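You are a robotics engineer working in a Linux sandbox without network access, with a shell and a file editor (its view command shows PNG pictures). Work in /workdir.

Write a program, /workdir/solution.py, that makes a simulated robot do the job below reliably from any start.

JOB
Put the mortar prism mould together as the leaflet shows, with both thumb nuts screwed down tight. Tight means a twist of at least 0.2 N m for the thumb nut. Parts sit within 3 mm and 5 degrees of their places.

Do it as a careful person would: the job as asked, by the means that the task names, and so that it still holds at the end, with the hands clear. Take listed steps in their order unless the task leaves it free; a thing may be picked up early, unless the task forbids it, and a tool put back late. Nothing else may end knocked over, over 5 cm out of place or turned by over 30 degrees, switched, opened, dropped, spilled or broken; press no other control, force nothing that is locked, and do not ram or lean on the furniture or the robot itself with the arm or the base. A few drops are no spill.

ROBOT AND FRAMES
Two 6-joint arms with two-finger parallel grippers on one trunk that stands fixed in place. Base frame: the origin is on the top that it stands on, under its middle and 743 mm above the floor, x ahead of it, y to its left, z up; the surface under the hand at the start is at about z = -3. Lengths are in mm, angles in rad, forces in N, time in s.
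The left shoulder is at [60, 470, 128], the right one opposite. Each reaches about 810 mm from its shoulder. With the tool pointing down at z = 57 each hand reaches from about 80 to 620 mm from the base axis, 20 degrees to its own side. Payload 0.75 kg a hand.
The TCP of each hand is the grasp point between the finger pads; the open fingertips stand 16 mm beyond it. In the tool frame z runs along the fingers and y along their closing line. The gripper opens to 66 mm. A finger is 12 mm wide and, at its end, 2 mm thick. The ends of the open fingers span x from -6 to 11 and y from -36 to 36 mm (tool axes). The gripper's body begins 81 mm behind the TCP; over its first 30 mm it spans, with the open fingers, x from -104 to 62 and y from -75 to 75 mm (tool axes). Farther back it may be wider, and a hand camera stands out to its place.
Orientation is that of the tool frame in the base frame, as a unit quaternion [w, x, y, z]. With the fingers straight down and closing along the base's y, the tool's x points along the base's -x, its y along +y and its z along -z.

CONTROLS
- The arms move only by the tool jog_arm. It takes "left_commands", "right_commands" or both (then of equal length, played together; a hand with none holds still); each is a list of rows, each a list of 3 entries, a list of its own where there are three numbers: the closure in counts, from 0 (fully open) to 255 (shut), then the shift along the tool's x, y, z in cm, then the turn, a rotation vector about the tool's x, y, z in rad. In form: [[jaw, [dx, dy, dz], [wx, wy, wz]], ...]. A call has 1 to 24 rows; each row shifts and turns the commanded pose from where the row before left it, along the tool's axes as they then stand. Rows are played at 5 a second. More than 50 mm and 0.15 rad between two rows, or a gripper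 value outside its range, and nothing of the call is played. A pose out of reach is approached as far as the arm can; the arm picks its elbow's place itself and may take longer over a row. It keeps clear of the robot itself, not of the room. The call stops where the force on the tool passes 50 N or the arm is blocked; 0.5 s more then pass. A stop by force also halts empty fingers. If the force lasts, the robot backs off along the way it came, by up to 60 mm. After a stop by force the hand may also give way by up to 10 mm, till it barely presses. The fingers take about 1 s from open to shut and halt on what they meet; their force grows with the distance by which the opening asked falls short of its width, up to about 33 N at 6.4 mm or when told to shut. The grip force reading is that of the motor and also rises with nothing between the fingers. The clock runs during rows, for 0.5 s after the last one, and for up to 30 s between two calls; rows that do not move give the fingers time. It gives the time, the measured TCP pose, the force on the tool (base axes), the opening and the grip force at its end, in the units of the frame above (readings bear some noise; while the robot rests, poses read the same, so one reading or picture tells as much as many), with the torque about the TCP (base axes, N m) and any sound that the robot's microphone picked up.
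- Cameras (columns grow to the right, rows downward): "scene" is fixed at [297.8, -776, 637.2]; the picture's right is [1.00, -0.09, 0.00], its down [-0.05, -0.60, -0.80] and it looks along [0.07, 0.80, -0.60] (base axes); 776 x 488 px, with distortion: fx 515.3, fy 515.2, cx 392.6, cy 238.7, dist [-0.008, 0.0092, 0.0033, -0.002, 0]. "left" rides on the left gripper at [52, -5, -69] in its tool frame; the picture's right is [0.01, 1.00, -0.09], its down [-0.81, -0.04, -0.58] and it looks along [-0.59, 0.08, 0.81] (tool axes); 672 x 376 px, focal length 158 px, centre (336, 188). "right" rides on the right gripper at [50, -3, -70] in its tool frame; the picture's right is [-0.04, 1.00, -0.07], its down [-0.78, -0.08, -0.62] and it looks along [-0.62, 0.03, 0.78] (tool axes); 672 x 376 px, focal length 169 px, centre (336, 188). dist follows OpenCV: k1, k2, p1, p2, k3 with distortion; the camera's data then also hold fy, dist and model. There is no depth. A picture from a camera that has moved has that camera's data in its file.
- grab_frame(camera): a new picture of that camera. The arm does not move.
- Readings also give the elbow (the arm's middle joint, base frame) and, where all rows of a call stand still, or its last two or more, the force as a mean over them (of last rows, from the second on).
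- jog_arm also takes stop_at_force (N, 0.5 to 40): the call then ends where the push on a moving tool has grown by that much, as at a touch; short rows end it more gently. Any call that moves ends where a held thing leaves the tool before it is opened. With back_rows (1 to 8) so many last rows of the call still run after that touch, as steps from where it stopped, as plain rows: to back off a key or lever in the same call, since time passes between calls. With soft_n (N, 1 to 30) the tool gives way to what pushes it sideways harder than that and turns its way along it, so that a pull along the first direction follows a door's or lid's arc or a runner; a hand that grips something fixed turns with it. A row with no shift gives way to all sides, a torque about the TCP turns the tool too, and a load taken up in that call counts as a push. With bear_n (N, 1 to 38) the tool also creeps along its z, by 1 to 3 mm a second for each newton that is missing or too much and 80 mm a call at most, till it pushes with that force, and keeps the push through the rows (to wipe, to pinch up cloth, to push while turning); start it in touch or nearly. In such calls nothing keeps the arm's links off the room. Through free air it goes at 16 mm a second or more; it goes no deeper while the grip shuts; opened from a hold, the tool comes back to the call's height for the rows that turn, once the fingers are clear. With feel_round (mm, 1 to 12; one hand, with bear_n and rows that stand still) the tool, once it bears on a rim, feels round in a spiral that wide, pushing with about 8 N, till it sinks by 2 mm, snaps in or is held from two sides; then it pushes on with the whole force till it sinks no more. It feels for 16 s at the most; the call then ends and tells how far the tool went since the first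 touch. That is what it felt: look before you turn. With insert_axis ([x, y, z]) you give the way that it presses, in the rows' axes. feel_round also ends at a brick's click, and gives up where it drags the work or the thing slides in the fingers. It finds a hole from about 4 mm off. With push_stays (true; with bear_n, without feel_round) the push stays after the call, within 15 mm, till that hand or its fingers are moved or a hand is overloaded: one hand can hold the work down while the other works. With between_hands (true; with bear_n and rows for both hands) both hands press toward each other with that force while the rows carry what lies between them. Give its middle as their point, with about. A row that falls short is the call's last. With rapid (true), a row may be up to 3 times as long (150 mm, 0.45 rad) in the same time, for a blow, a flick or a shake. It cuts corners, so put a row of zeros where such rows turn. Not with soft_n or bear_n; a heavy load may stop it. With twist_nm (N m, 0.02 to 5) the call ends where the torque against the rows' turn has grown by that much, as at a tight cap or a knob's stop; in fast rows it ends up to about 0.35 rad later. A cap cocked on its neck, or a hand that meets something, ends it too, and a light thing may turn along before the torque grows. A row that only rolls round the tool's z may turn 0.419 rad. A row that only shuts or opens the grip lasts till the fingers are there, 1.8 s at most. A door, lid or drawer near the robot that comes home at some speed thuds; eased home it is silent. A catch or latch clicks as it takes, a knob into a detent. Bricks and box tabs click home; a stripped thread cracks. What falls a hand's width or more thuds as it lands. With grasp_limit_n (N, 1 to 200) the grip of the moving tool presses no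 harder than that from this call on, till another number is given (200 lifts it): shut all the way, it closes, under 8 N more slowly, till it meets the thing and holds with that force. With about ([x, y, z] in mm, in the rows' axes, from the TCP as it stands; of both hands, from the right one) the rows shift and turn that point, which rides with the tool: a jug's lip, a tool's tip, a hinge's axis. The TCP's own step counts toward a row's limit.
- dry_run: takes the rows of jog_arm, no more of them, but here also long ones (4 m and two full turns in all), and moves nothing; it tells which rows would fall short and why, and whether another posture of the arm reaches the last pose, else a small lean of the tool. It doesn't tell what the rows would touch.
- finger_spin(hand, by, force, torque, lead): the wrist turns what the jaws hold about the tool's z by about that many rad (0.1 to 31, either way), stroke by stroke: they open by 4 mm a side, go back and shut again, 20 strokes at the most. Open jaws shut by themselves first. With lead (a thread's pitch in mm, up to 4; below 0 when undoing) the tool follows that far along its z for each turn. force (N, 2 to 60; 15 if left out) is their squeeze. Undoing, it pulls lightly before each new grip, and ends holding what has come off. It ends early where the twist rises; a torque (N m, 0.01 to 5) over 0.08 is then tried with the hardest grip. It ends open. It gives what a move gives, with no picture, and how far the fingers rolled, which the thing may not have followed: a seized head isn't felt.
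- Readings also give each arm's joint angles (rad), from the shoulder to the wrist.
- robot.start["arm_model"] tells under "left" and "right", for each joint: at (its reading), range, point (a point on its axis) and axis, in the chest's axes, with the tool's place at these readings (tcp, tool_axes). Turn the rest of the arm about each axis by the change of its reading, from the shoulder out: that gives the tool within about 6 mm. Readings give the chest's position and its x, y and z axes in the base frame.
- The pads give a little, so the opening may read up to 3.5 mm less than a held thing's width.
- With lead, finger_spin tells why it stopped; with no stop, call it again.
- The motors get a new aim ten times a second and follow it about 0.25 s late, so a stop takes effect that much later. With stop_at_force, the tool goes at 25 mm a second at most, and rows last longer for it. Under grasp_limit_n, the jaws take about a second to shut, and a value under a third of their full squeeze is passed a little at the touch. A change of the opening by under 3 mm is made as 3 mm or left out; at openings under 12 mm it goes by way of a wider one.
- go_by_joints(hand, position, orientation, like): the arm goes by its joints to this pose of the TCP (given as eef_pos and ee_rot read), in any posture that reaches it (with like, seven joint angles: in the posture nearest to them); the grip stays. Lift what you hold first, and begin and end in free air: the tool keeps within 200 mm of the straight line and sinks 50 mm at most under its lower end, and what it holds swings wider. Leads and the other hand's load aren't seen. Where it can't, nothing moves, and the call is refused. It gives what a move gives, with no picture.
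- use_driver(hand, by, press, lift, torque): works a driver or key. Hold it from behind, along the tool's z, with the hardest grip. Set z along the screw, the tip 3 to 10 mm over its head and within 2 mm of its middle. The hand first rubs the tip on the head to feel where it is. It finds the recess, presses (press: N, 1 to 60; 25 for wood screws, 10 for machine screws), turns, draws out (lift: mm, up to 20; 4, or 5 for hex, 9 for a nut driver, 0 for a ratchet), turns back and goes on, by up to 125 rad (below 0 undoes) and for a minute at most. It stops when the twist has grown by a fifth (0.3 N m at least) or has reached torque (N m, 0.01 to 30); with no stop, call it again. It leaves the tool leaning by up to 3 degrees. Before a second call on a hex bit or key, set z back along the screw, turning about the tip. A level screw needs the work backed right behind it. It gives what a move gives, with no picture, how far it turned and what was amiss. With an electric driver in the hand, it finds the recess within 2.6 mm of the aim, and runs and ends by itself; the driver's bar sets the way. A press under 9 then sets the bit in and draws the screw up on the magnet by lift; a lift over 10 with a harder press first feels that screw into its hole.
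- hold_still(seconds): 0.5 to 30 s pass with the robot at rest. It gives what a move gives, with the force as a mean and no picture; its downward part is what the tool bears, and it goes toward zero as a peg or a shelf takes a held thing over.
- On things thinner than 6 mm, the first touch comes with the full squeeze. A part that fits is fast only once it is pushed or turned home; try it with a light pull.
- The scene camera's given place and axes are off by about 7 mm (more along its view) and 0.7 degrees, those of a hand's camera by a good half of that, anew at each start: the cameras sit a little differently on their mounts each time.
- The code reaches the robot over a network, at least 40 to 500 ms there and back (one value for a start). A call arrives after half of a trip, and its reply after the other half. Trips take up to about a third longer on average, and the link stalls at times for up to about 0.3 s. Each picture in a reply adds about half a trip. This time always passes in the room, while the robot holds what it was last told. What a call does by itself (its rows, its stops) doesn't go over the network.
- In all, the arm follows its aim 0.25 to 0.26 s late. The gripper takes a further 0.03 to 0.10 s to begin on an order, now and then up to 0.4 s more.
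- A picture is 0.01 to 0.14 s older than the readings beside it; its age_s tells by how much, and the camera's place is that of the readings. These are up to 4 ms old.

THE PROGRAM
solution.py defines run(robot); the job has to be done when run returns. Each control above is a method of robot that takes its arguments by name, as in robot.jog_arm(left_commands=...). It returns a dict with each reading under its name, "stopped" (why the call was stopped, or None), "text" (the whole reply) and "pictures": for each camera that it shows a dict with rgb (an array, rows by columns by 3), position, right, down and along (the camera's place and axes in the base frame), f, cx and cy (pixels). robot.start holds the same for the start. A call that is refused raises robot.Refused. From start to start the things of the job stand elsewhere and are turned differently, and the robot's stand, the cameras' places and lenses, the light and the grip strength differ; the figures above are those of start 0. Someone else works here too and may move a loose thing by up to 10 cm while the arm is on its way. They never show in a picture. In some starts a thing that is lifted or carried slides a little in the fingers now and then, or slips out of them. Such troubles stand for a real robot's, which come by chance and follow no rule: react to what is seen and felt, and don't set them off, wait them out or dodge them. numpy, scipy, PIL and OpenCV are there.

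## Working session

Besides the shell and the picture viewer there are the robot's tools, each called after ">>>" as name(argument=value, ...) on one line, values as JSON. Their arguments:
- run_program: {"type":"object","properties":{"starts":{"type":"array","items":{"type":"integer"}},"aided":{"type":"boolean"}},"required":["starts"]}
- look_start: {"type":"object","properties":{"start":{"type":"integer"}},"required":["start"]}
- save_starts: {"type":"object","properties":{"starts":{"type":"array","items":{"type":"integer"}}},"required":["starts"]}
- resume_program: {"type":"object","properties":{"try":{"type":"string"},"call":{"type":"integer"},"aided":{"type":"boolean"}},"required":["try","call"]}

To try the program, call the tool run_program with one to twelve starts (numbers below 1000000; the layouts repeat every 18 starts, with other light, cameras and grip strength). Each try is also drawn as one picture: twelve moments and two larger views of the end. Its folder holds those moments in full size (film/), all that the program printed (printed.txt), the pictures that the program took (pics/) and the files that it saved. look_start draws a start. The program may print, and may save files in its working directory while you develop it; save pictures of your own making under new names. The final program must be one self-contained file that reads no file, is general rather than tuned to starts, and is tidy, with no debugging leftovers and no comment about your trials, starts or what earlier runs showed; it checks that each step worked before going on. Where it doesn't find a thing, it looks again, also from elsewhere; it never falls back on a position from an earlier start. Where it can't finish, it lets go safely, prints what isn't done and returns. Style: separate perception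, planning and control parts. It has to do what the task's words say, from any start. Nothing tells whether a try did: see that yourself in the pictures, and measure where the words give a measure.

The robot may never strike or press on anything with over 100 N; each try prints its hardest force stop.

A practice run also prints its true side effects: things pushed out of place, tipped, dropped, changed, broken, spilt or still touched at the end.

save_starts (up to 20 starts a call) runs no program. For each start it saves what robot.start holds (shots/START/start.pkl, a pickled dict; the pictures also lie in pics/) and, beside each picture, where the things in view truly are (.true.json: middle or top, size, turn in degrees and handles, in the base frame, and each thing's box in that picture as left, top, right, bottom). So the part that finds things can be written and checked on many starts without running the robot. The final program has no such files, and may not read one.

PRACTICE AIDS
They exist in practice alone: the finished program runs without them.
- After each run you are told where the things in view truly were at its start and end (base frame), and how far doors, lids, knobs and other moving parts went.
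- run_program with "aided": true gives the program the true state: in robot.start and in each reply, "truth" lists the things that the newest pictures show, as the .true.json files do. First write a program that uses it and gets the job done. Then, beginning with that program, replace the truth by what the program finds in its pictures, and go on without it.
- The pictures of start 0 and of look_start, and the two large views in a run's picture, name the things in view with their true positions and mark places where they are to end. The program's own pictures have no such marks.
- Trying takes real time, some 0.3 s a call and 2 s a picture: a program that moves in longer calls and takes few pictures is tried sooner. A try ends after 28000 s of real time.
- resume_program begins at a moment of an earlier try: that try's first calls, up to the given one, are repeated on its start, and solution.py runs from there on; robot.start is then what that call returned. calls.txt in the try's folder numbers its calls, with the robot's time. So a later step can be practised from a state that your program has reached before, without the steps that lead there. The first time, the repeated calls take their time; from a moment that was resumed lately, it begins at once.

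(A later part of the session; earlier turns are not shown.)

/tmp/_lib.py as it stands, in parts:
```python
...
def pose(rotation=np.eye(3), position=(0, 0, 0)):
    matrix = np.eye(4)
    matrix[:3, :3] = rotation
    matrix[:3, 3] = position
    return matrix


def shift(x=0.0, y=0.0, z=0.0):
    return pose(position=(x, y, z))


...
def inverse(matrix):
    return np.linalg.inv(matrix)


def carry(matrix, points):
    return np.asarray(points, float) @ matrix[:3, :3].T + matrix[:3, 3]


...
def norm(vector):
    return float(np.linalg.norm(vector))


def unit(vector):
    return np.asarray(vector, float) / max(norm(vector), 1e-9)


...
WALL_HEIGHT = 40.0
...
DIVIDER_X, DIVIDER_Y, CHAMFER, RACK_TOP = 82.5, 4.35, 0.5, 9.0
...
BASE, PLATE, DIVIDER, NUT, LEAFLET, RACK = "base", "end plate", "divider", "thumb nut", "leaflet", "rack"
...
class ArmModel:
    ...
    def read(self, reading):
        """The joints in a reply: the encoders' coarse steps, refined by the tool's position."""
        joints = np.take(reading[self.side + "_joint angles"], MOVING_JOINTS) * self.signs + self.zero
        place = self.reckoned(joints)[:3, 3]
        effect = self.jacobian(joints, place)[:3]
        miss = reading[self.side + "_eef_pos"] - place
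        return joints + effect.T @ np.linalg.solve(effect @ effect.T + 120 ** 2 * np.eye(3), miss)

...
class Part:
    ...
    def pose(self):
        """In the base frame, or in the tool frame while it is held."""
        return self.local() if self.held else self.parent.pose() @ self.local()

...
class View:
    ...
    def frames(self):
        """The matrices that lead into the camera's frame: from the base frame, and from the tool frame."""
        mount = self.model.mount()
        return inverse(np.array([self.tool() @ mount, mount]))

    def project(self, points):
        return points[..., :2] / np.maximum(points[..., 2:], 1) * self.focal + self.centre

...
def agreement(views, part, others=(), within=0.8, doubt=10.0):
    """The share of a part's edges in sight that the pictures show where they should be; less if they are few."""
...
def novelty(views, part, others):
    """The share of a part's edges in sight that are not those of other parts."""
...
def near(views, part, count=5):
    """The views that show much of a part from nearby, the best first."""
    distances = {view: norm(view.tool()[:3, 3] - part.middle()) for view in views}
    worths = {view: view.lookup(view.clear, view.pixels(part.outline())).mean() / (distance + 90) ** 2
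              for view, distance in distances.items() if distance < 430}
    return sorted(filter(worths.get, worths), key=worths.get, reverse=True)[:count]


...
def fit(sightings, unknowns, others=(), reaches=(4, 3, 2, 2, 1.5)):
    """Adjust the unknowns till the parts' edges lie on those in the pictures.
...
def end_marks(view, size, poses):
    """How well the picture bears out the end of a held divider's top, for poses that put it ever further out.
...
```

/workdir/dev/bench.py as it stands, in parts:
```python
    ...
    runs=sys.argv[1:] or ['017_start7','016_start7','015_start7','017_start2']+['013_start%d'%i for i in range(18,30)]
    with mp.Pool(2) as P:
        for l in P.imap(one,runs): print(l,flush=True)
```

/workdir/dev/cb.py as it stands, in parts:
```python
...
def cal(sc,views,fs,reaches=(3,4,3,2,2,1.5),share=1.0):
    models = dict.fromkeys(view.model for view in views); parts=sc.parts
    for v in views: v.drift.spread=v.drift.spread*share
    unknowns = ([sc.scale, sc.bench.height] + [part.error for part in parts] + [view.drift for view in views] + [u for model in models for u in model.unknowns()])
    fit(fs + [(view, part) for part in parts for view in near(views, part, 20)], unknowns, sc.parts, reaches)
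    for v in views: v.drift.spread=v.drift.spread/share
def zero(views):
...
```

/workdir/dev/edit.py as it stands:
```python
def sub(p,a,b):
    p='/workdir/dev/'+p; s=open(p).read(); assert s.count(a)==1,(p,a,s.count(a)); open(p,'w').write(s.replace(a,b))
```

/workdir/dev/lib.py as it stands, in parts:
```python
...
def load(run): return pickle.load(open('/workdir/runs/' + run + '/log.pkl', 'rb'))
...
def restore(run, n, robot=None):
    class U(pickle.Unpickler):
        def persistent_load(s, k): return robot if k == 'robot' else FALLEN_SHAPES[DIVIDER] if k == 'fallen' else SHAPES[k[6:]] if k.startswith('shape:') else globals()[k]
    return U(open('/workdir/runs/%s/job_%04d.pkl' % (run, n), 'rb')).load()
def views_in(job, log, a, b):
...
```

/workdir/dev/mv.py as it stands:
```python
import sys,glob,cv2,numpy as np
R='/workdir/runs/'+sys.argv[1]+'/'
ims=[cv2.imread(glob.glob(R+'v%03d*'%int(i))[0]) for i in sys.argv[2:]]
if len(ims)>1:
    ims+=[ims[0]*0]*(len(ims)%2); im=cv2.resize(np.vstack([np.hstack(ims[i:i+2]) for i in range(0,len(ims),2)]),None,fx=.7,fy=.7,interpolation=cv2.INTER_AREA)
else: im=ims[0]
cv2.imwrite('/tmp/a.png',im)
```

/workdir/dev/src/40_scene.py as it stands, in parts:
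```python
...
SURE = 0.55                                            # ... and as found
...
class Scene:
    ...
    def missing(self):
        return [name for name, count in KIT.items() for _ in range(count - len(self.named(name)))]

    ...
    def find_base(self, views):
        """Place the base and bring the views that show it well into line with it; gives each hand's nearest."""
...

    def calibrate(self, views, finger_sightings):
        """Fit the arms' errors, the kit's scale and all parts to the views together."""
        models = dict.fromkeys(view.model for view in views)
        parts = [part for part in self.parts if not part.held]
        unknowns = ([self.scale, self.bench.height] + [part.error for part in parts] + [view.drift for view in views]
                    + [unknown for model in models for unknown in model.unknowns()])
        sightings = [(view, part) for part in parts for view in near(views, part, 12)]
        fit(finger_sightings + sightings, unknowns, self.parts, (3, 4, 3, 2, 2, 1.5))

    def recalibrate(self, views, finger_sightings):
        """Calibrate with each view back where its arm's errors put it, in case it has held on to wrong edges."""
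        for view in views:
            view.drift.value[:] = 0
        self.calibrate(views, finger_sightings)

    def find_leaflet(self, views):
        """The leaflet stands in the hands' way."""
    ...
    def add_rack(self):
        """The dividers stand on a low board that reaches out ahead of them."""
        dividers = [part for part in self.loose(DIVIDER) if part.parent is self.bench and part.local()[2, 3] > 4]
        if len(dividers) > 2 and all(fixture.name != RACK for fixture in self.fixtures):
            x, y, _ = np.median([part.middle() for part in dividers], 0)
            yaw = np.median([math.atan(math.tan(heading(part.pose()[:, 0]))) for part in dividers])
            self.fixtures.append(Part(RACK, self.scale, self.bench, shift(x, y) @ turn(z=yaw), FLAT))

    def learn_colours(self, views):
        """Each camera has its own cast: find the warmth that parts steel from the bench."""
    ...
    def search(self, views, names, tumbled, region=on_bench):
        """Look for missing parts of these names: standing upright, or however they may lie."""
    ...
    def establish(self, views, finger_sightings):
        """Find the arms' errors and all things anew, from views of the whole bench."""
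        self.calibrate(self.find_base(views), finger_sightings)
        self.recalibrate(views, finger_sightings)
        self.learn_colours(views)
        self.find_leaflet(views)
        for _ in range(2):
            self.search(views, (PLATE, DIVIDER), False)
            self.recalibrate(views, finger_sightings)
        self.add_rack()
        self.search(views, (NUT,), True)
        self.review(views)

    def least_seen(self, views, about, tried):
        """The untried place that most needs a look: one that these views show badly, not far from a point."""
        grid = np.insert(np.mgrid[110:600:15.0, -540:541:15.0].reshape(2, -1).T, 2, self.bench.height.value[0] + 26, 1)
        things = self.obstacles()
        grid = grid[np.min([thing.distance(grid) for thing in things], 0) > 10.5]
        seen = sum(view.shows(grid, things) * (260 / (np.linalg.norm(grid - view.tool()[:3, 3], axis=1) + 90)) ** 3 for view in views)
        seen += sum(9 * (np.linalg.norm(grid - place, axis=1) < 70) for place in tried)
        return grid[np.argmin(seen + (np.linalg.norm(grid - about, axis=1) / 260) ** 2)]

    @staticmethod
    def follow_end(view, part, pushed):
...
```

```bash
cd /workdir/dev; cat > /tmp/e.py <<'EOF'
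from edit import sub
p='src/40_scene.py'
sub(p,'''    def calibrate(self, views, finger_sightings):''','''    def calibrate(self, views, finger_sightings, reaches=(3, 4, 3, 2, 2, 1.5)):''')
sub(p,'''near(views, part, 12)]
        fit(finger_sightings + sightings, unknowns, self.parts, (3, 4, 3, 2, 2, 1.5))''','''near(views, part, 20)]
        fit(finger_sightings + sightings, unknowns, self.parts, reaches)''')
sub(p,'''        self.calibrate(views, finger_sightings)

    def find_leaflet''','''        self.calibrate(views, finger_sightings, (8, 6, 4, 3, 2, 1.5))

    def find_leaflet''')
sub(p,'''        """Find the arms' errors and all things anew, from views of the whole bench."""
        self.calibrate(self.find_base(views), finger_sightings)
        self.recalibrate(views, finger_sightings)
        self.learn_colours(views)
        self.find_leaflet(views)
        for _ in range(2):
            self.search(views, (PLATE, DIVIDER), False)
            self.recalibrate(views, finger_sightings)
        self.add_rack()''','''        """Find the arms' errors and all things anew, from views of the whole bench.

        The parts tell more of the errors than the base alone; where that moves them much, they are looked for again.
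        """
        self.calibrate(self.find_base(views), finger_sightings)
        self.recalibrate(views, finger_sightings)
        self.learn_colours(views)
        self.find_leaflet(views)
        known = len(self.parts)
        for _ in range(4):
            del self.parts[known:]
            self.search(views, (PLATE, DIVIDER), False)
            sightings = [(view, part) for part in self.parts for view in near(views, part) if not part.held]
            self.recalibrate(views, finger_sightings)
            self.search(views, (PLATE, DIVIDER), False)
            self.recalibrate(views, finger_sightings)
            marks = [agreement(near(views, part), part, self.parts, 1.1) for part in self.parts[known:]]
            news = [novelty(near(views, part), part, [other for other in self.parts if other is not part]) for part in self.parts[known:]]
            self.log = getattr(self, 'log', []) + [(len(marks), round(min(marks), 2), round(min(news), 2))]
            if set(self.missing()) <= {NUT} and min(marks) > SURE:
                break
        self.add_rack()''')
EOF
PYTHONPATH=. python3 /tmp/e.py
sed -i "s/    return '%-12s %2.0fs s%.3f miss %s off %s worst %.1f agree mean %.2f min %.2f | '%(run,time.time()-t,sc.size,\[n\[0\] for n in sc.missing()\],med,np.abs(E-med).max(),np.mean(va),min(va))+.*/    return '%-12s %2.0fs s%.3f miss %s agree mean %.2f min %.2f | %s'%(run,time.time()-t,sc.size,[n[0] for n in sc.missing()],np.mean(va),min(va),np.array(getattr(sc,'log',[])).tolist())/" bench.py
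sed -i 's/with mp.Pool(2) as P/with mp.Pool(2,maxtasksperchild=1) as P/' bench.py
(timeout 560 python3 bench.py $(cd ../runs; ls -d 031_* 030_* | grep -v '\.') > /tmp/b1.txt 2>&1; cat /tmp/b1.txt)
```

```text
030_start100 28s s1.012 miss [] agree mean 0.73 min 0.49 | [[6.0, 0.81, 0.89]]
030_start101 27s s0.951 miss [] agree mean 0.73 min 0.23 | [[6.0, 0.81, 0.88]]
030_start102 27s s1.035 miss [] agree mean 0.80 min 0.61 | [[6.0, 0.84, 0.96]]
030_start103 31s s1.036 miss [] agree mean 0.74 min 0.54 | [[6.0, 0.83, 0.97]]
030_start104 31s s0.930 miss [] agree mean 0.73 min 0.43 | [[6.0, 0.83, 0.89]]
030_start105 29s s0.964 miss [] agree mean 0.75 min 0.54 | [[6.0, 0.8, 0.93]]
030_start106 31s s0.995 miss ['t'] agree mean 0.75 min 0.39 | [[6.0, 0.86, 0.93]]
030_start107 31s s0.950 miss [] agree mean 0.77 min 0.55 | [[6.0, 0.87, 0.91]]
030_start108 30s s0.950 miss [] agree mean 0.68 min 0.22 | [[6.0, 0.79, 0.96]]
031_start109 30s s1.040 miss [] agree mean 0.76 min 0.39 | [[6.0, 0.87, 0.98]]
031_start110 30s s0.985 miss [] agree mean 0.74 min 0.46 | [[6.0, 0.85, 0.95]]
031_start111 44s s1.050 miss [] agree mean 0.75 min 0.33 | [[5.0, 0.91, 0.92], [6.0, 0.91, 0.92]]
031_start112 30s s0.929 miss ['t', 't'] agree mean 0.77 min 0.63 | [[6.0, 0.76, 0.88]]
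031_start113 27s s1.048 miss [] agree mean 0.74 min 0.51 | [[6.0, 0.78, 0.92]]
031_start114 34s s0.953 miss [] agree mean 0.75 min 0.41 | [[6.0, 0.84, 0.0]]
031_start115 29s s0.950 miss [] agree mean 0.77 min 0.59 | [[6.0, 0.88, 0.91]]
031_start116 29s s0.995 miss [] agree mean 0.77 min 0.47 | [[6.0, 0.8, 0.97]]
031_start117 29s s1.074 miss [] agree mean 0.77 min 0.50 | [[6.0, 0.88, 0.94]]
031_start120 25s s1.032 miss [] agree mean 0.74 min 0.48 | [[6.0, 0.82, 0.95]]
```

```bash
cd /workdir/dev; awk '/^ROUTE divider 1003/{f=1} f' ../runs/031_start109/out.txt | grep -v -E "review|swung" | cut -c1-190 | head -70
```

```text
ROUTE divider 1003 [294.95 106.65  18.82] [('left', (0, 10), array([135.,  50., -11.])), ('right', (0, 20), array([363., -43.,   3.]))]
  [104] pick 0.60 [-5.4 1.3 0.1 | 0.01 0.01 -0.10] [0.4 0.1 1.1 | -0.03 0.12 -0.01]
       nudge [-3.0 5.5 -0.0 | 0.69 0.54 0.24] rise -3.3 stir 0.0 z 65.6 press -3.7 [0.5 0.3 0.7] [-8.  9. 12. -6.  1.  2.]
  [105] pick 0.52 [-7.5 1.1 -0.1 | 0.02 0.04 -0.09] [0.7 0.0 -0.3 | -0.11 0.19 -0.05]
       nudge [-1.5 -1.8 -0.0 | -0.96 -0.04 0.10] rise -14.0 stir 0.0 z 51.8 press -2.8 [0.5 0.7 0.9] [-8. 10. 10. -6. -1. -1.]
       nudge [2.3 -4.4 -0.0 | -1.32 -0.88 0.20] rise -14.0 stir 0.0 z 37.6 press -2.3 [0.5 0.9 0.7] [-7.  6. 17. -8. -7.  0.]
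       nudge [0.5 -1.3 -0.0 | -0.69 -0.50 0.04] rise -5.1 stir 0.0 z 31.0 press -2.1 [0.5 0.9 0.8] [ -6.   3.  18. -10.  -4.   3.]
       nudge [0.8 -0.9 -0.0 | -0.56 -0.42 0.01] rise 0.0 stir 0.0 z 28.6 press -2.9 [0.5 0.4 0.9] [ -4.   1.  13. -11.  -1.   9.]
       nudge [1.5 -1.3 0.0 | -0.46 -0.28 -0.19] rise 0.0 stir 0.0 z 28.5 press -3.5 [0.5 0.4 0.9] [-5.  1. 12. -7. -8.  8.]
       nudge [1.1 -1.1 0.0 | -0.36 -0.18 -0.15] rise 0.0 stir 0.0 z 28.4 press -5.0 [0.5 0.4 0.9] [-5.  1. 11. -8. -3.  6.]
   closed 10.0 10.089093023892959 [-0.3 0.0 1.2 | -0.06 0.28 0.17]
       nudge [0.0 0.0 0.0 | 0.00 0.00 0.00] rise 5.0 stir 0.0 z 28.4 press -2.5 [0. 0. 0.] [ -4. -12.   4.  -8.  -4.   4.]
       nudge [-0.0 -0.1 0.0 | -0.04 -0.01 0.11] rise 5.0 stir 0.0 z 28.4 press -8.9 [0. 0. 0.] [ -5. -25.  -3.  -8.  -5.   3.]
       nudge [0.0 -0.2 0.0 | -0.05 -0.06 0.05] rise 5.0 stir 0.0 z 30.3 press -12.3 [0.  0.2 0. ] [ -7. -33. -11.  -7.  -2.   4.]
       nudge [-0.9 0.2 0.0 | 0.37 0.05 -0.20] rise 5.0 stir 0.0 z 34.6 press -12.8 [0.  0.6 0.1] [ -8. -35. -18.  -9.  -4.   7.]
       nudge [-1.5 0.3 0.0 | 0.71 0.17 -0.18] rise 5.0 stir 0.0 z 44.4 press -10.7 [0.  0.8 0.6] [-12. -32. -10.  -4.  -2.  -2.]
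       nudge [-3.4 6.1 0.0 | 2.01 0.33 0.23] rise 5.0 stir 0.0 z 48.8 press -13.2 [0.6 0.9 0.6] [-11. -32. -13.  -5.   5.   3.]
  [106] end -13.0
  [107] load 0.71 [2.3 -1.7 -12.8 | -0.25 -0.00 0.07] 10.0
SAVED 1026 t=1252 real 1491
DELIVER divider 1026 [('left', (0, 10), array([135.,  50., -11.])), ('right', (0, 20), array([363., -43.,   3.]))]
       nudge [-6.8 -0.6 -0.0 | 0.40 0.81 -0.04] rise -14.0 stir 0.0 z 76.9 press -1.4 [0.6 0.7 0.4] [-11.  -3.   6. -13.  -2.   5.]
       nudge [-0.2 -0.6 -0.0 | -0.05 -0.56 -0.37] rise -14.0 stir 0.0 z 63.7 press -0.9 [0.8 0.9 0.6] [ -9.  -5.  12. -12. -10.   6.]
       nudge [2.4 -5.2 -0.0 | -1.47 -0.85 0.12] rise -14.0 stir 0.0 z 50.4 press -1.6 [0.8 0.8 0.9] [ -6.   0.   8. -13.  -6.   6.]
       nudge [2.0 -4.4 -0.0 | -0.83 -0.37 0.23] rise -14.0 stir 0.0 z 34.8 press -1.6 [0.8 0.9 0.6] [ -5.  -8.  17. -12. -14.   4.]
       nudge [1.1 -1.3 -0.0 | -0.60 -0.09 0.28] rise -4.4 stir 0.0 z 29.1 press -2.2 [0.8 1.  0.8] [ -5. -10.  16. -12.  -7.  -1.]
  [108] load 0.42 [0.0 0.2 -0.0 | 0.03 0.00 0.72] 10.0
       nudge [0.1 -1.4 -0.0 | -0.40 -0.06 0.96] rise -9.7 stir 0.0 z 20.0 press -0.6 [0.8 0.8 0.9] [ -5.  -5.  11. -14.  -5.   2.]
       nudge [0.2 -1.3 -0.0 | -0.08 0.20 0.01] rise -3.9 stir 0.0 z 19.1 press 6.0 [0.8 0.4 0.7] [ -5.   2.  13. -14. -17.   3.]
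       nudge [0.1 -1.2 -0.0 | -0.06 0.21 -0.01] rise -3.3 stir 0.0 z 19.1 press 14.1 [0.8 0.2 0.3] [ -5.  10.  15. -15. -22.   4.]
  [109] load 0.42 [-0.0 0.1 -0.0 | 0.02 -0.00 -0.11] 10.0
     ins h 13.0 behind 0.0
       nudge [0.1 -1.1 -0.0 | -0.08 0.20 -0.10] rise -5.0 stir 0.0 z 19.0 press 18.3 [0.8 0.1 0.2] [ -5.  22.  20. -13. -19.   4.]
     ins h 12.9 behind 4.9
       nudge [-0.0 0.0 -0.0 | 0.28 0.17 -0.09] rise -0.0 stir 1.1 z 19.2 press 20.7 [0.8 0.1 0.3] [ -6.  24.  18. -11. -13.   4.]
     ins h 13.0 behind 5.0
       nudge [0.0 1.2 -0.0 | 0.53 0.11 -0.05] rise -0.0 stir 1.4 z 19.2 press 17.4 [0.8 0.5 0.7] [ -6.  24.  19. -10. -13.   5.]
     ins h 13.1 behind 5.0
       nudge [-0.1 1.3 -0.0 | 0.41 0.11 -0.16] rise -0.0 stir 1.6 z 19.1 press 15.7 [0.8 0.5 0.7] [ -6.  24.  19. -10.  -9.   5.]
     ins h 13.0 behind 5.0
       nudge [-0.2 1.3 -0.0 | 0.40 0.09 -0.06] rise -0.0 stir 1.9 z 19.1 press 17.5 [0.8 0.5 0.7] [ -5.  22.  22. -13. -11.   2.]
     ins h 13.0 behind 5.0
       nudge [-0.4 1.1 -0.0 | 0.20 0.19 0.28] rise -0.0 stir 2.1 z 19.0 press 14.8 [0.8 0.5 0.7] [ -6.  21.  24. -15.  -9.  -2.]
     ins h 12.9 behind 5.0
       nudge [-1.2 0.6 -0.0 | 0.01 0.28 0.30] rise -0.0 stir 2.4 z 19.0 press 13.9 [0.8 0.5 0.4] [ -8.  20.  25. -16.  -9.   0.]
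     ins h 12.9 behind 5.0
       nudge [-1.4 0.5 -0.0 | -0.07 0.09 -0.24] rise -0.0 stir 2.6 z 18.9 press 13.1 [0.8 0.6 0.8] [ -9.  20.  24. -17.  -8.  -9.]
     ins h 12.8 behind 5.0
       nudge [-0.6 -0.5 -0.0 | -0.13 -0.33 0.49] rise -0.0 stir 2.9 z 18.7 press 15.7 [0.8 0.6 0.8] [-10.  18.  27. -19. -12.  -9.]
     ins h 12.7 behind 5.0
       nudge [-0.6 -0.1 -0.0 | -0.19 -0.31 0.06] rise -0.0 stir 3.1 z 18.7 press 17.2 [0.8 0.9 0.9] [-10.  19.  24. -19.  -9.  -9.]
   not inserted 12.6
TROUBLE 1048 the divider doesn't go into its place
       nudge [0.0 0.0 0.0 | 0.00 0.00 0.00] rise 5.0 stir 0.0 z 18.6 press 2.6 [0. 0. 0.] [ -6.  -6.   2. -17.  -8.  -4.]
       nudge [0.1 0.2 0.0 | 0.07 -0.02 -0.35] rise 5.0 stir 0.0 z 18.6 press -0.1 [0. 0. 0.] [ -6. -18.  -5. -17.  -8.   3.]
       nudge [0.1 0.3 0.0 | 0.07 -0.00 -0.46] rise 5.0 stir 0.0 z 19.0 press -7.0 [0.  0.1 0. ] [ -6. -28. -13. -14.  -0.   8.]
       nudge [0.2 1.6 0.0 | 0.52 -0.01 -0.43] rise 5.0 stir 0.0 z 22.1 press -11.6 [0.  0.2 0.6] [ -7. -37. -12. -12.   0.  12.]
       nudge [-0.7 4.1 0.0 | 0.98 0.08 -0.39] rise 5.0 stir 0.0 z 28.5 press -12.1 [0.  0.7 0.3] [ -7. -34. -17. -10.  10.   5.]
  [110] around
  [111] around
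  [112] around
  [113] around
SAVED 1066 t=1329 real 1570
DELIVER divider 1066 [('left', (0, 10), array([133.,  16., -11.])), ('right', (0, 20), array([364., -40.,   3.]))]
       nudge [-2.3 5.6 -0.0 | 1.34 0.92 -0.11] rise -14.0 stir 0.0 z 78.0 press -1.8 [0.5 0.8 0.7] [  3. -10.  16. -14.  -3.   8.]
       nudge [-0.1 -4.1 -0.0 | -1.37 0.37 -0.05] rise -14.0 stir 0.0 z 64.3 press -1.9 [0.4 0.8 0.9] [  4.  -8.  15. -17.  -6.   9.]
       nudge [0.2 -4.4 -0.0 | -1.15 0.40 0.09] rise -14.0 stir 0.0 z 48.6 press -1.3 [0.8 0.9 1. ] [  3.  -6.   8. -12.  -2.   9.]
       nudge [0.8 -3.3 -0.0 | -0.46 0.10 -0.13] rise -13.4 stir 0.0 z 33.3 press -2.0 [0.8 0.9 0.6] [  3. -15.  17.  -9.  -8.  12.]
  [114] load 0.44 [-0.0 0.0 0.0 | 0.00 0.00 -0.03] 10.0
       nudge [0.6 0.1 -0.0 | -0.18 -0.02 -0.20] rise -12.5 stir 0.0 z 21.8 press -1.6 [0.8 0.9 0.8] [  3. -11.  14. -10.  -4.   9.]
```

```bash
cd /workdir/dev; python3 mv.py 031_start109 106 107 108 114; grep -n "def end_marks" -A32 src/35_search.py; grep -h "\] end" ../runs/03[01]_*/out.txt ../runs/02[3-9]_*/out.txt -A1 | grep -B1 "load" | grep end | awk '{printf "%s ",$3}'
```

```text
77:def end_marks(view, size, poses):
78-    """How well the picture bears out the end of a held divider's top, for poses that put it ever further out.
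79-
80-    The top is plain up to its end, and there differs from what is beside it and beyond it.
81-    """
82-    points = size * np.array([(-np.sign(poses[0][0, 0]) * DIVIDER_X, y, WALL_HEIGHT) for y in (-8, 0, 8)])
83-    pixels = np.array([view.project(carry(where, points)) for where in view.frames()[1] @ poses])
84-    step, colours = 1.2 * unit(pixels[-1, 1] - pixels[0, 1]), np.log(cv2.blur(view.light, (3, 1)) + 0.02)
85-    inner, outer = (cv2.remap(colours, (pixels + way * step).astype(np.float32), None, cv2.INTER_LINEAR) for way in (-1, 1))
86-    across = np.linalg.norm(outer - inner, axis=2)[:, 1]
87-    beside, beyond = (np.linalg.norm(np.diff(row, axis=1), axis=2).min(1) for row in (inner, outer))
88-    before = np.r_[np.zeros(12), np.maximum.accumulate(across)[:-12]]
89-    return np.array([2, 1, -0.5, -2]) @ [contrast / (contrast + 0.3) for contrast in (across, beside, beyond, before)]
90-
91-
92-def ranked(poses, marks_of, middle):
93-    """The poses by their marks, with no more than a few at one place."""
94-    poses = poses[np.argsort(-marks_of(poses))]
95-    cells, counts = map(tuple, np.round((poses @ np.r_[middle, 1])[:, :2] / 25)), defaultdict(itertools.count)
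96-    return poses[[next(counts[cell]) < 5 for cell in cells]]
97-
98-
99-def best_variants(poses, variants, marks_of):
100-    """For each pose, the best of these changes to it."""
101-    changed = poses[:, None] @ np.array(variants)
102-    return changed[np.arange(len(poses)), marks_of(changed.reshape(-1, 4, 4)).reshape(-1, len(variants)).argmax(1)]
103-
104-
105-def nuts_about(views, size, spot):
106-    """Poses of a nut that has one end at this spot, shaken into line with the pictures."""
107-    views = [view for view in views if view.lookup(view.clear, view.pixels(spot)) and norm(view.tool()[:3, 3] - spot) < 430]
108-    marks_of, random, middle = partial(nut_marks, views, size), np.random.default_rng(0), shift(z=size * NUT_TOP / 2)
109-    ways = [turn(), turn(y=math.pi)] + [turn(z=yaw * DEG) @ turn(y=85 * DEG) for yaw in range(0, 360, 20)]
2.5 2.5 6.25 4.0 7.75 16.25 -2.25 12.5 -3.5 3.75 8.25 6.75 3.5 5.0 7.5 8.0 2.25 -13.0 -2.25 -12.0 4.0 6.25 6.0 4.75 3.75 4.0 17.0 6.0 8.25 4.75 4.75 3.25 2.25 3.0 -2.25 -3.25 6.25 6.75 10.75 6.75 -2.75 14.5 6.0 5.5 3.25 -4.25 -11.0 10.25 -3.25 15.25 15.75 15.25 17.5 17.5 16.5 9.5 -15.0 17.25 -3.25 -4.0 -2.25 3.0 2.25 -1.75 2.0 2.0 4.25 -5.5 4.5 -3.25 2.25 6.0 10.0 6.5 5.75 4.0 -2.5 -2.5 2.75 3.0 15.5 4.0 -3.5 3.75 -3.5 3.25 18.0 9.0 -3.25 3.25 11.25 3.75 9.0 
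```

View /tmp/a.png

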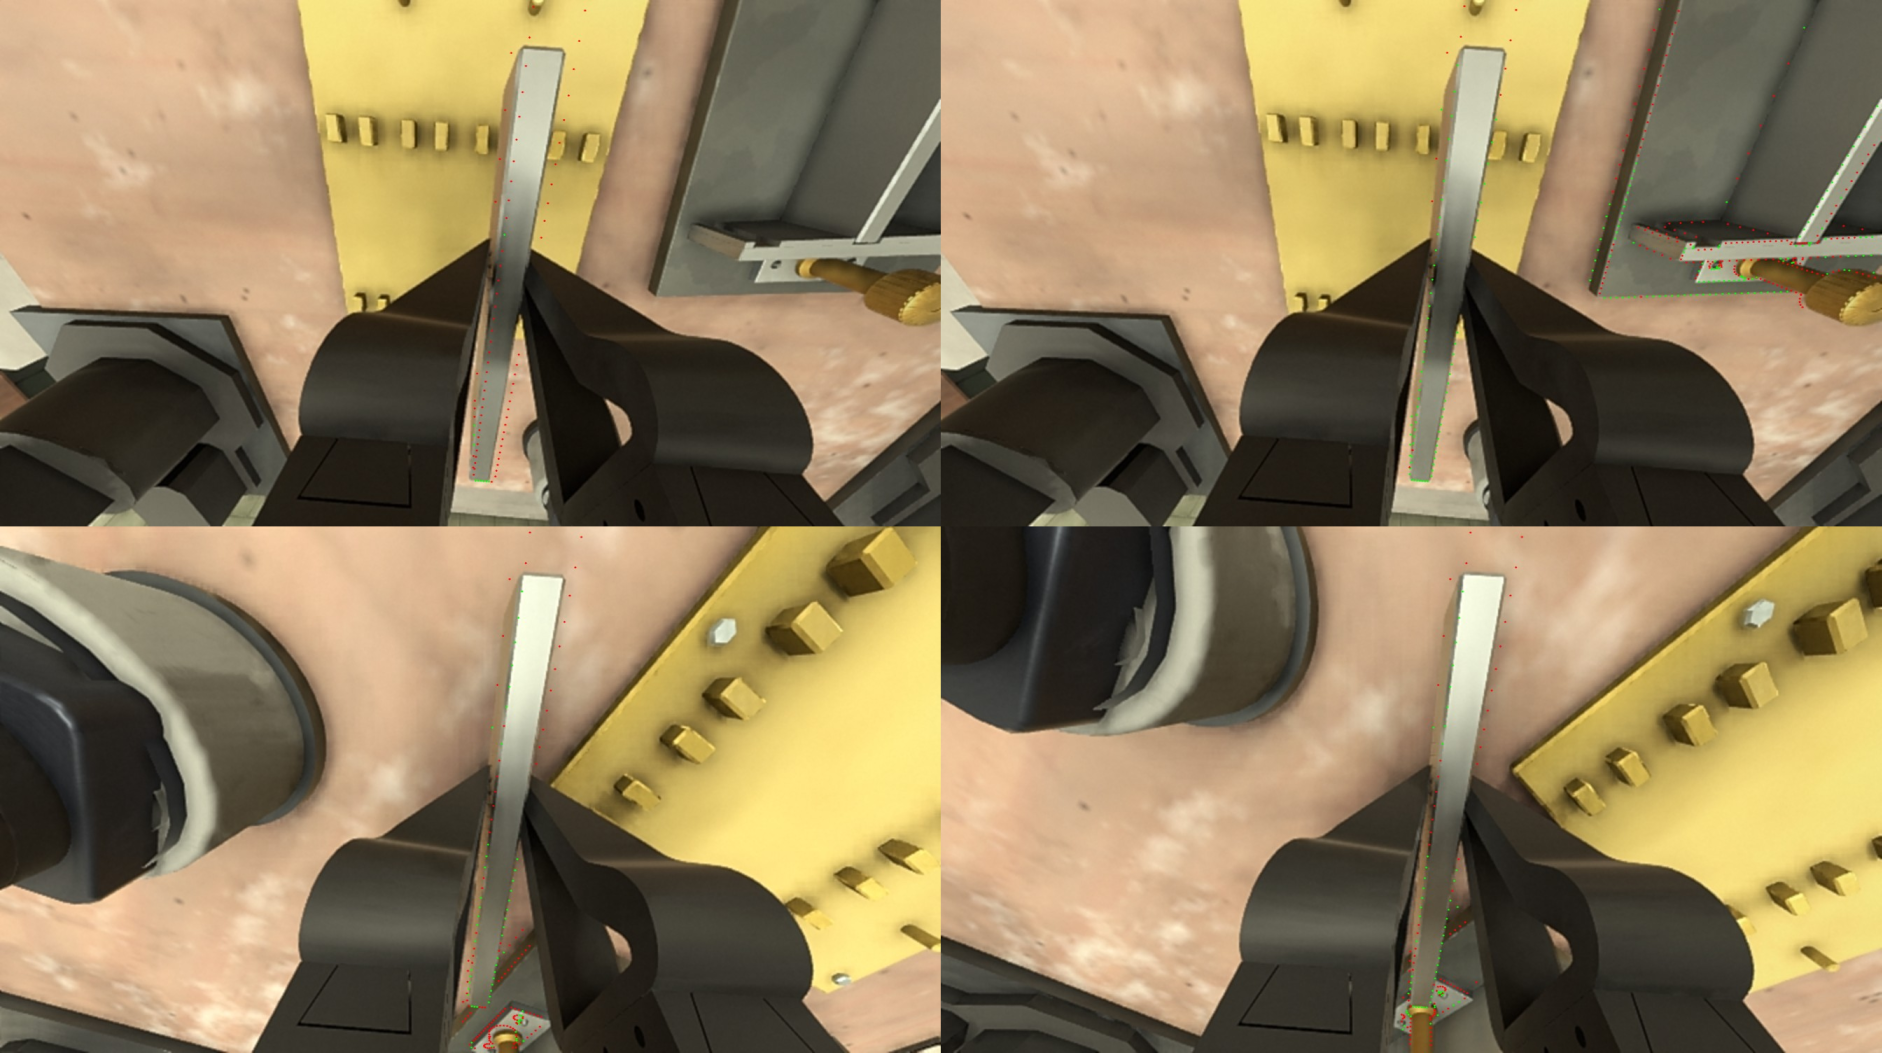

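```bash
cd /workdir/dev; cat > t20.py <<'EOF'
exec(open('lib.py').read())
run='031_start109'; st,log=load(run); job=restore(run,1026); part=job.arm.load
v=views_in(job,log,1020,1026)[-1]
print(part.pose(), part.size)
base=inverse(job.move.grasp); print(base)
drops=np.arange(26,-16,-0.25); poses=np.array([base@shift(z=-d) for d in drops])
m=end_marks(v,part.size,poses)
points = part.size * np.array([(-np.sign(poses[0][0, 0]) * DIVIDER_X, y, WALL_HEIGHT) for y in (-8, 0, 8)])
pixels = np.array([v.project(carry(where, points)) for where in v.frames()[1] @ poses])
np.set_printoptions(precision=2)
step, colours = 1.2 * unit(pixels[-1, 1] - pixels[0, 1]), np.log(cv2.blur(v.light, (3, 1)) + 0.02)
inner, outer = (cv2.remap(colours, (pixels + way * step).astype(np.float32), None, cv2.INTER_LINEAR) for way in (-1, 1))
across = np.linalg.norm(outer - inner, axis=2)[:, 1]
for i in list(range(0,92,12))+list(range(92,120,2))+list(range(150,162,2)): print(drops[i],pixels[i,1],'%.2f %.2f'%(m[i],across[i]))
EOF
python3 t20.py
```

```text
[[ 0.98  0.    0.18 -0.52]
 [ 0.   -1.   -0.   -1.68]
 [ 0.18  0.   -0.98 17.74]
 [ 0.    0.    0.    1.  ]] 1.040112682875563
[[ 0.98 -0.    0.17 -2.6 ]
 [-0.   -1.   -0.    0.  ]
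 [ 0.17 -0.   -0.98 31.75]
 [ 0.    0.    0.    1.  ]]
26.0 [344.48 281.71] 0.20 0.02
23.0 [344.51 285.14] -0.05 0.01
20.0 [344.54 288.7 ] 0.06 0.02
17.0 [344.57 292.4 ] 0.01 0.01
14.0 [344.6  296.26] 0.05 0.02
11.0 [344.63 300.27] 0.26 0.03
8.0 [344.67 304.47] 0.09 0.01
5.0 [344.71 308.84] 0.25 0.02
3.0 [344.73 311.87] 0.20 0.01
2.5 [344.74 312.64] 0.24 0.02
2.0 [344.75 313.42] 0.18 0.01
1.5 [344.75 314.2 ] 0.24 0.02
1.0 [344.76 314.99] 0.35 0.04
0.5 [344.77 315.78] 0.41 0.05
0.0 [344.77 316.58] 0.38 0.04
-0.5 [344.78 317.39] 0.28 0.03
-1.0 [344.79 318.2 ] 0.17 0.01
-1.5 [344.79 319.02] 0.18 0.01
-2.0 [344.8  319.85] 0.25 0.02
-2.5 [344.81 320.68] 0.23 0.02
-3.0 [344.81 321.52] 0.15 0.01
-3.5 [344.82 322.36] 0.21 0.02
-11.5 [344.94 336.84] 0.19 0.02
-12.0 [344.95 337.81] 0.37 0.05
-12.5 [344.96 338.79] 0.47 0.07
-13.0 [344.97 339.78] 0.31 0.04
-13.5 [344.98 340.77] 0.56 0.09
-14.0 [344.99 341.78] 1.48 0.60
```

```bash
cd /workdir/dev; grep -E "new divider|review divider" ../runs/031_start109/out.txt | head -12 | cut -c1-150; python3 mv.py 031_start109 104 105
```

```text
     new divider [270.55 205.06  17.98] lean 0 novelty 1.00 0.81
     new divider [279.31 156.9   17.39] lean 0 novelty 1.00 0.71
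     new divider [262.49  60.96  17.84] lean 0 novelty 1.00 0.66
     new divider [294.38 106.55  18.53] lean 0 novelty 1.00 0.57
     review divider None [269.69 204.4   18.9 ] 0.93 [-0.1 0.1 0.0 | -0.03 -0.00 -0.03]
     review divider None [278.99 156.68  18.88] 0.94 [0.3 -0.0 0.0 | -0.02 0.02 0.02]
     review divider None [262.15  60.19  18.72] 0.93 [0.5 -0.2 0.1 | -0.09 0.04 0.01]
     review divider None [294.95 106.65  18.82] 0.68 [0.6 0.0 -0.1 | 0.02 -0.02 0.01]
     review divider 1 [ 369.37 -145.31   23.63] 0.90 [0.0 -0.3 0.0 | -2.44 0.00 0.17]
     review divider 2 [365.98 -93.09  23.58] 0.89 [0.0 -0.3 0.0 | -1.48 0.00 0.17]
     review divider 0 [ 372.7  -196.9    23.59] 0.84 [-0.3 -0.2 0.0 | -2.57 0.00 0.20]
     review divider 0 [ 373.43 -198.34   23.71] 0.83 [-0.1 -0.3 0.0 | -1.43 0.00 0.20]
```

View /tmp/a.png

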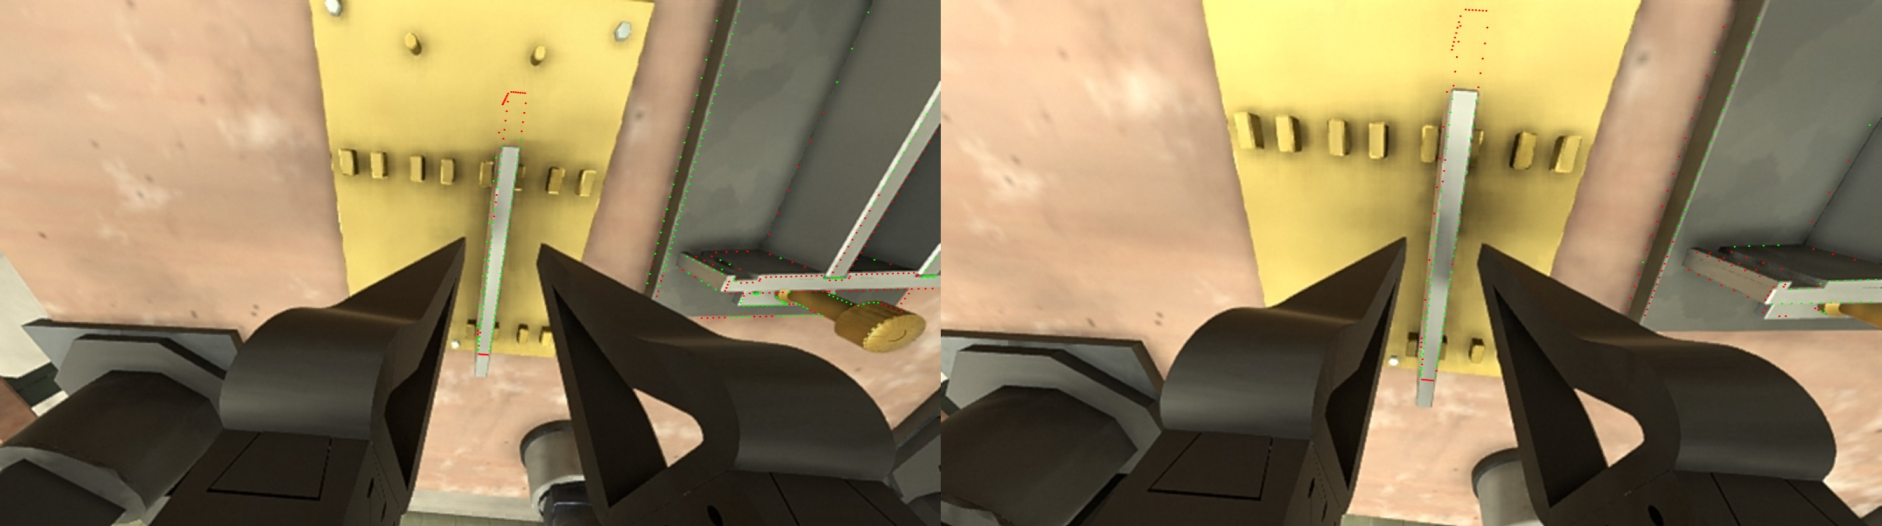

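```bash
cd /workdir/dev; cat src/60_control.py
```

```text
# ======================================================================================
# Control
# ======================================================================================

STIFFNESS = np.array([150, 150, 125, 60, 80, 60])      # N m per rad, about
FRICTION = np.array([0, 1.8, 1.4, 0, 0.2, 0])          # N m, about
MOST_LEAD = np.array([0.085, 0.11, 0.11, 0.2, 0.15, 0.2])
MOST_WAIST_PUSH = 0.03                                 # more lead than that would shove the base
SHUT = 255


class Arm:
    """Moves one arm.

    Its joints are soft and stick, so their aims lead the readings by an amount that is found by
    feedback. Waist, shoulder and elbow stick most; the wrist makes up for their sideways error.
    """

    def __init__(self, robot, side):
        self.robot, self.side = robot, side
        self.model = ArmModel(robot.start, side)
        self.reading = robot.start
        self.aim = self.joints()
        self.wrist_lead = np.zeros(3)
        self.idle_lead = np.zeros(6)         # at which the joints are slack hereabouts
        self.following = np.full(3, 0.5)     # the share of its last steps that each big joint made
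        self.jaw = 0
        self.load = None                     # the part in the hand

    def joints(self):
        return self.model.read(self.reading)

    def tool(self):
        return self.model.tool(self.joints())

    def opening(self):
        return self.reading[self.side + "_gripper_width"]

    def weight(self):
        return self.load.weight if self.load else 0.0

    def friction(self):
        """About what the joints' friction adds to the force reading on the way down, in N."""
        return FRICTION @ np.abs(np.linalg.solve(self.model.jacobian(self.joints(), self.tool()[:3, 3]), (0, 0, 1000, 0, 0, 0)))

    def pressing(self):
        """About how hard the hand and its load bear on what is under them, in N."""
        return self.reading[self.side + "_ft_force"][2] + self.weight() - self.friction()

    def pulling(self):
        return -self.pressing() - 2 * self.friction()

    def picture(self):
        return self.robot.grab_frame(camera=self.side)["pictures"][self.side]

    def view_of(self, picture):
        """The view of a picture from a place of its own."""
        self.model.forget_drift(0.5)
        return View(self.model, picture, self.opening())

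    def look(self):
        return View(self.model, self.picture(), self.opening())

    def play(self, aims):
        """Send the aim through these postures, one row each, or more rows where they lie far apart."""
        rows = []
        for aim in aims:
            for count in itertools.count(1):
                poses = [self.model.reckoned(joints) for joints in np.linspace(self.aim, aim, count + 1)]
                steps = [inverse(a) @ b for a, b in zip(poses, poses[1:])]
                if all(norm(s[:3, 3]) < 45 and norm(rotation_vector(s)) < 0.145 for s in steps):
                    break
            rows += [[self.jaw, (s[:3, 3] / 10).tolist(), rotation_vector(s).tolist()] for s in steps]
            self.aim = np.array(aim)
        for first in range(0, len(rows), 24):
            self.send(rows[first:first + 24])
        if (np.abs(self.aim - self.joints() - self.sag_lead(self.aim)) > MOST_LEAD).any():
            self.give_in()

    def send(self, rows):
        self.reading = self.robot.jog_arm(**{self.side + "_commands": rows})
        if self.reading["stopped"]:
            self.aim, self.idle_lead = self.joints(), np.zeros(6)
            raise Trouble(f"the {self.side} arm was {self.reading['stopped']}")
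        if "out of reach" in self.reading["text"]:
            self.give_in()
        if self.load and self.opening() < 2:
            raise Trouble(f"the {self.load.name} slipped out of the {self.side} hand")

    def give_in(self):
        """Put the aim where the arm is. Rows can't be trusted with that, since they only shift the aim."""
        self.aim, self.idle_lead = self.joints(), np.zeros(6)
        tool = self.model.reckoned(self.aim)
        orientation = np.roll(Rotation.from_matrix(tool[:3, :3]).as_quat(), 1)
        with contextlib.suppress(self.robot.Refused):
            self.reading = self.robot.go_by_joints(hand=self.side, position=tool[:3, 3].tolist(), orientation=orientation.tolist(),
                                                   like=list(self.reading[self.side + "_joint angles"]))
            say('   gave in', ((self.aim - self.joints()) * 1e3).round())  # DEV
        raise Trouble(f"the {self.side} arm doesn't follow its aim")

    def roll(self, angle):
        """Turn the wrist alone to this angle. Gives the torque against it at the end, friction included."""
        step = angle - self.aim[5]
        count = math.ceil(abs(step) / 0.4 + 1e-9)
        self.aim[5] = angle
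        self.send([[self.jaw, [0, 0, 0], [0, 0, step / count]]] * count)
        return -np.sign(step) * self.tool()[:3, 2] @ self.reading[self.side + "_moment"]

    def choose_opening(self, opening):
        """The fingers go there during the next move."""
        self.jaw = round(SHUT * (1 - min(opening, FULL_OPENING) / FULL_OPENING))

    def set_opening(self, opening):
        """Move the fingers. An arm that holds or touches something is relaxed first, so that it doesn't spring aside."""
        if self.jaw == SHUT or self.pressing() > 0:
            self.play([np.r_[(self.joints() + self.idle_lead)[:5], self.aim[5]]])
            self.wrist_lead = self.idle_lead[3:].copy()
        self.choose_opening(opening)
        self.play([self.aim] * 2)

    def sag_lead(self, joints):
        """The lead with which the joints bear the load."""
        lever = self.model.jacobian(joints, self.model.reckoned(joints)[:3, 3])[2]
        return lever / 1000 * self.weight() / STIFFNESS

    def swing(self, joints):
        """Go to a posture by the joints' shortest way."""
        end = joints + self.sag_lead(joints)
        count = math.ceil(joint_distance(self.aim, end) / (28 if self.load else 40))
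        share = (1 - np.cos(np.linspace(0, math.pi, count + 3)[1:])) / 2
        self.play(self.aim + share[:, None] * (end - self.aim))
        self.learn_idle_lead(1.0)
        self.wrist_lead = (self.sag_lead(joints) + 0.7 * self.idle_lead)[3:]
        self.following[:] = 0.5

    def learn_idle_lead(self, share):
        """In free air, the leads lie round the idle ones; those of shoulder and elbow scatter widely."""
        lead = (self.aim - self.joints() - self.sag_lead(self.aim)) * (1, 0.4, 0.4, 1, 1, 1)
        self.idle_lead += share * (lead - self.idle_lead)

    def slide(self, goal, pace=12.0):
        """Take the tool to a pose along a straight line, at about that many mm a row."""
        start, lead = self.tool(), self.aim - self.joints()
        count = math.ceil(max(norm(difference(goal, start) * (1, 1, 1, 300, 300, 100)), 1) / pace)
        self.play([self.model.joints_for(between(start, goal, (k + 1) / count)) + lead for k in range(count)])

    def nudge(self, miss, point, rise=0.0, stir=0.0, steady=False):
        """One step of feedback that makes up for the miss at a point, and goes up or down by the rise.

        With stir, the wrist also takes the point round a circle that wide and twists a little.
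        A steady step leaves waist and elbow alone, since they move by jerks.
        """
        before = self.joints()
        effect = self.model.jacobian(np.maximum(before, (-4, -4, 0.25, -4, 0.2, -4)), point)
        sideways = effect[[0, 1, 5]]
        correction, travel = np.linalg.solve(effect, np.c_[miss, (0, 0, rise, 0, 0, 0)]).T[:, :3]
        slack = np.array([0.003, 0.002, 0.003])
        step = travel + 0.7 * (correction - correction.clip(-slack, slack))
        if steady:
            step = np.array([0, rise / effect[2, 1], 0])
        step *= 0.04 / max(0.04, abs(step[2]))
        step += (1 - self.following) * step.clip((-0.002, -0.004, -0.002), (0.002, 0.004, 0.002))
        wound = self.aim[0] - before[0] - self.idle_lead[0]
        step[0] = np.clip(wound + step[0], -MOST_WAIST_PUSH, MOST_WAIST_PUSH) - wound
        expected = self.following * step
        wrist = before[3:] + np.linalg.solve(sideways[:, 3:], miss[[0, 1, 5]] - sideways[:, :3] @ expected)
        aim = np.r_[self.aim[:3] + step, wrist + self.wrist_lead]
        angle = np.arange(14 if stir else 0) * math.pi / 5
        circle = stir * np.array([np.cos(angle), np.sin(angle), 0.012 * np.sin(1.5 * angle)])
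        self.play([aim + np.r_[0, 0, 0, turns] for turns in np.linalg.solve(sideways[:, 3:], circle).T] + [aim])
        after = self.joints()
        self.wrist_lead = (self.wrist_lead + (0.8, 0.45, 0.9) * (wrist - after[3:])).clip(-0.05, 0.05)
        made = ((after - before)[:3] * step + 1e-6 * self.following) / (step ** 2 + 1e-6)
        self.following += 0.6 * (made.clip(0, 1) - self.following)
        say('       nudge', fmt(miss), 'rise %.1f stir %.1f' % (rise, stir), 'z %.1f' % self.tool()[2, 3], 'press %.1f' % self.pressing(), self.following.round(1), ((self.aim - after) * 1e3).round())  # DEV

    def miss(self, goal, frame):
        """For a frame that rides with the tool: its height over its goal, its other miss, and its place."""
        now = self.tool() @ frame
        miss = difference(goal, now)
        return -miss[2], miss * (1, 1, 0, 1, 1, 1), now[:3, 3]

    def settle(self, goal, frame=np.eye(4), across=0.8, within=1.5):
        """Nudge till the frame lies at its goal, or rests on something. Gives the height left."""
        behind, (_, miss, point) = 0.0, self.miss(goal, frame)
        if norm(miss[3:5]) > 3 * DEG:
            self.slide(pose(goal[:3, :3], point) @ inverse(frame), 6.0)
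        for _ in range(22):
            height, miss, point = self.miss(goal, frame)
            touching = self.pressing() > 4
            there = abs(height) < within or (height > 0 and behind > 6 and touching)
            if there and (np.abs(miss) < (1 + 1.5 * touching) * pose_spread(across, 1, 1.5 * DEG, across * DEG)).all():
                break
            if height > -within and self.pressing() > 12:
                break
            rise = 0.0 if there else float(np.clip(-0.65 * height, -14, 14))
            self.nudge(miss, point, rise)
            self.learn_idle_lead(0.25)
            behind = max(0.0, 0.8 * behind - rise - (height - self.miss(goal, frame)[0]))
        return self.miss(goal, frame)[0]

    def drag(self, goal):
        """Take most of a standing load's weight and slide it along the bench."""
        if norm((goal - self.tool())[:2, 3]) > 1:
            for _ in range(3):
                self.nudge(np.zeros(6), self.tool()[:3, 3], 5.0, steady=True)
            self.slide(goal, 6.0)

    def lift(self, rise, frame=np.eye(4)):
        """Go straight up out of a seat, without dragging on it while the joints take the load."""
        goal = shift(z=rise) @ self.tool() @ frame
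        self.following[:] = 0
        for _ in range(25):
            height, miss, point = self.miss(goal, frame)
            if height > 0:
                return
            if self.pulling() > 15:
                break
            self.nudge(miss, point, 5.0)
        raise Trouble(f"the {self.side} hand doesn't come up")

    def insert(self, seat, frame, entry, home, depth=math.inf, guided=False):
        """Lower a frame into its seat, till it rests less than the home height over it. Gives the height left.

        It waits to be in line before the height of the entry, stirs gently where it hangs, and goes
        no further than the depth below the entry. Where it is guided, it lets the seat lead it.
        """
        behind, stirs, waits = 0.0, 0, 0
        for _ in range(80):
            height, miss, point = self.miss(seat, frame)
            resting = behind > 4 and self.pressing() > 0.5 * self.weight() + 2
            if (resting and height < home) or stirs > 8 or height < entry - depth:
                break
            off = norm(miss[:2]) + 50 * abs(miss[5])
            step, stir = (min(8.0, max(2.0, 0.5 * (height - entry - 3))) if height > entry - 3 else 3.5), 0.0
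            if entry and entry < height < entry + 2 + 2 * off and off > 0.8 + 0.06 * waits and not resting:
                step, waits = 0.0, waits + 1
            elif resting:
                stirs += 1
                step, stir = 1.0 * (self.pressing() < self.weight() + 5), 0.9 + 0.25 * stirs
            steady = entry - 4 < height < entry + 6 and entry > 0 and off < 4
            if height < entry - 4:
                miss[:2] -= miss[:2].clip(-0.5, 0.5)
            say('     ins h %.1f behind %.1f' % (height, behind))  # DEV
            self.nudge(miss * (0, 0, 0, 1, 1, 0) if guided else miss, point, -step, stir, steady)
            sunk = height - self.miss(seat, frame)[0]
            behind = max(0.0, 0.9 * behind + step - sunk) if not stir else 5.0 * (sunk < 1)
            stirs *= sunk < 2.5
        return self.miss(seat, frame)[0]

    def bear_down(self):
        """Press lightly on what the fingers hold."""
        for _ in range(4):
            if self.pressing() < 1:
                self.nudge(np.zeros(6), self.tool()[:3, 3], -2.0)
```

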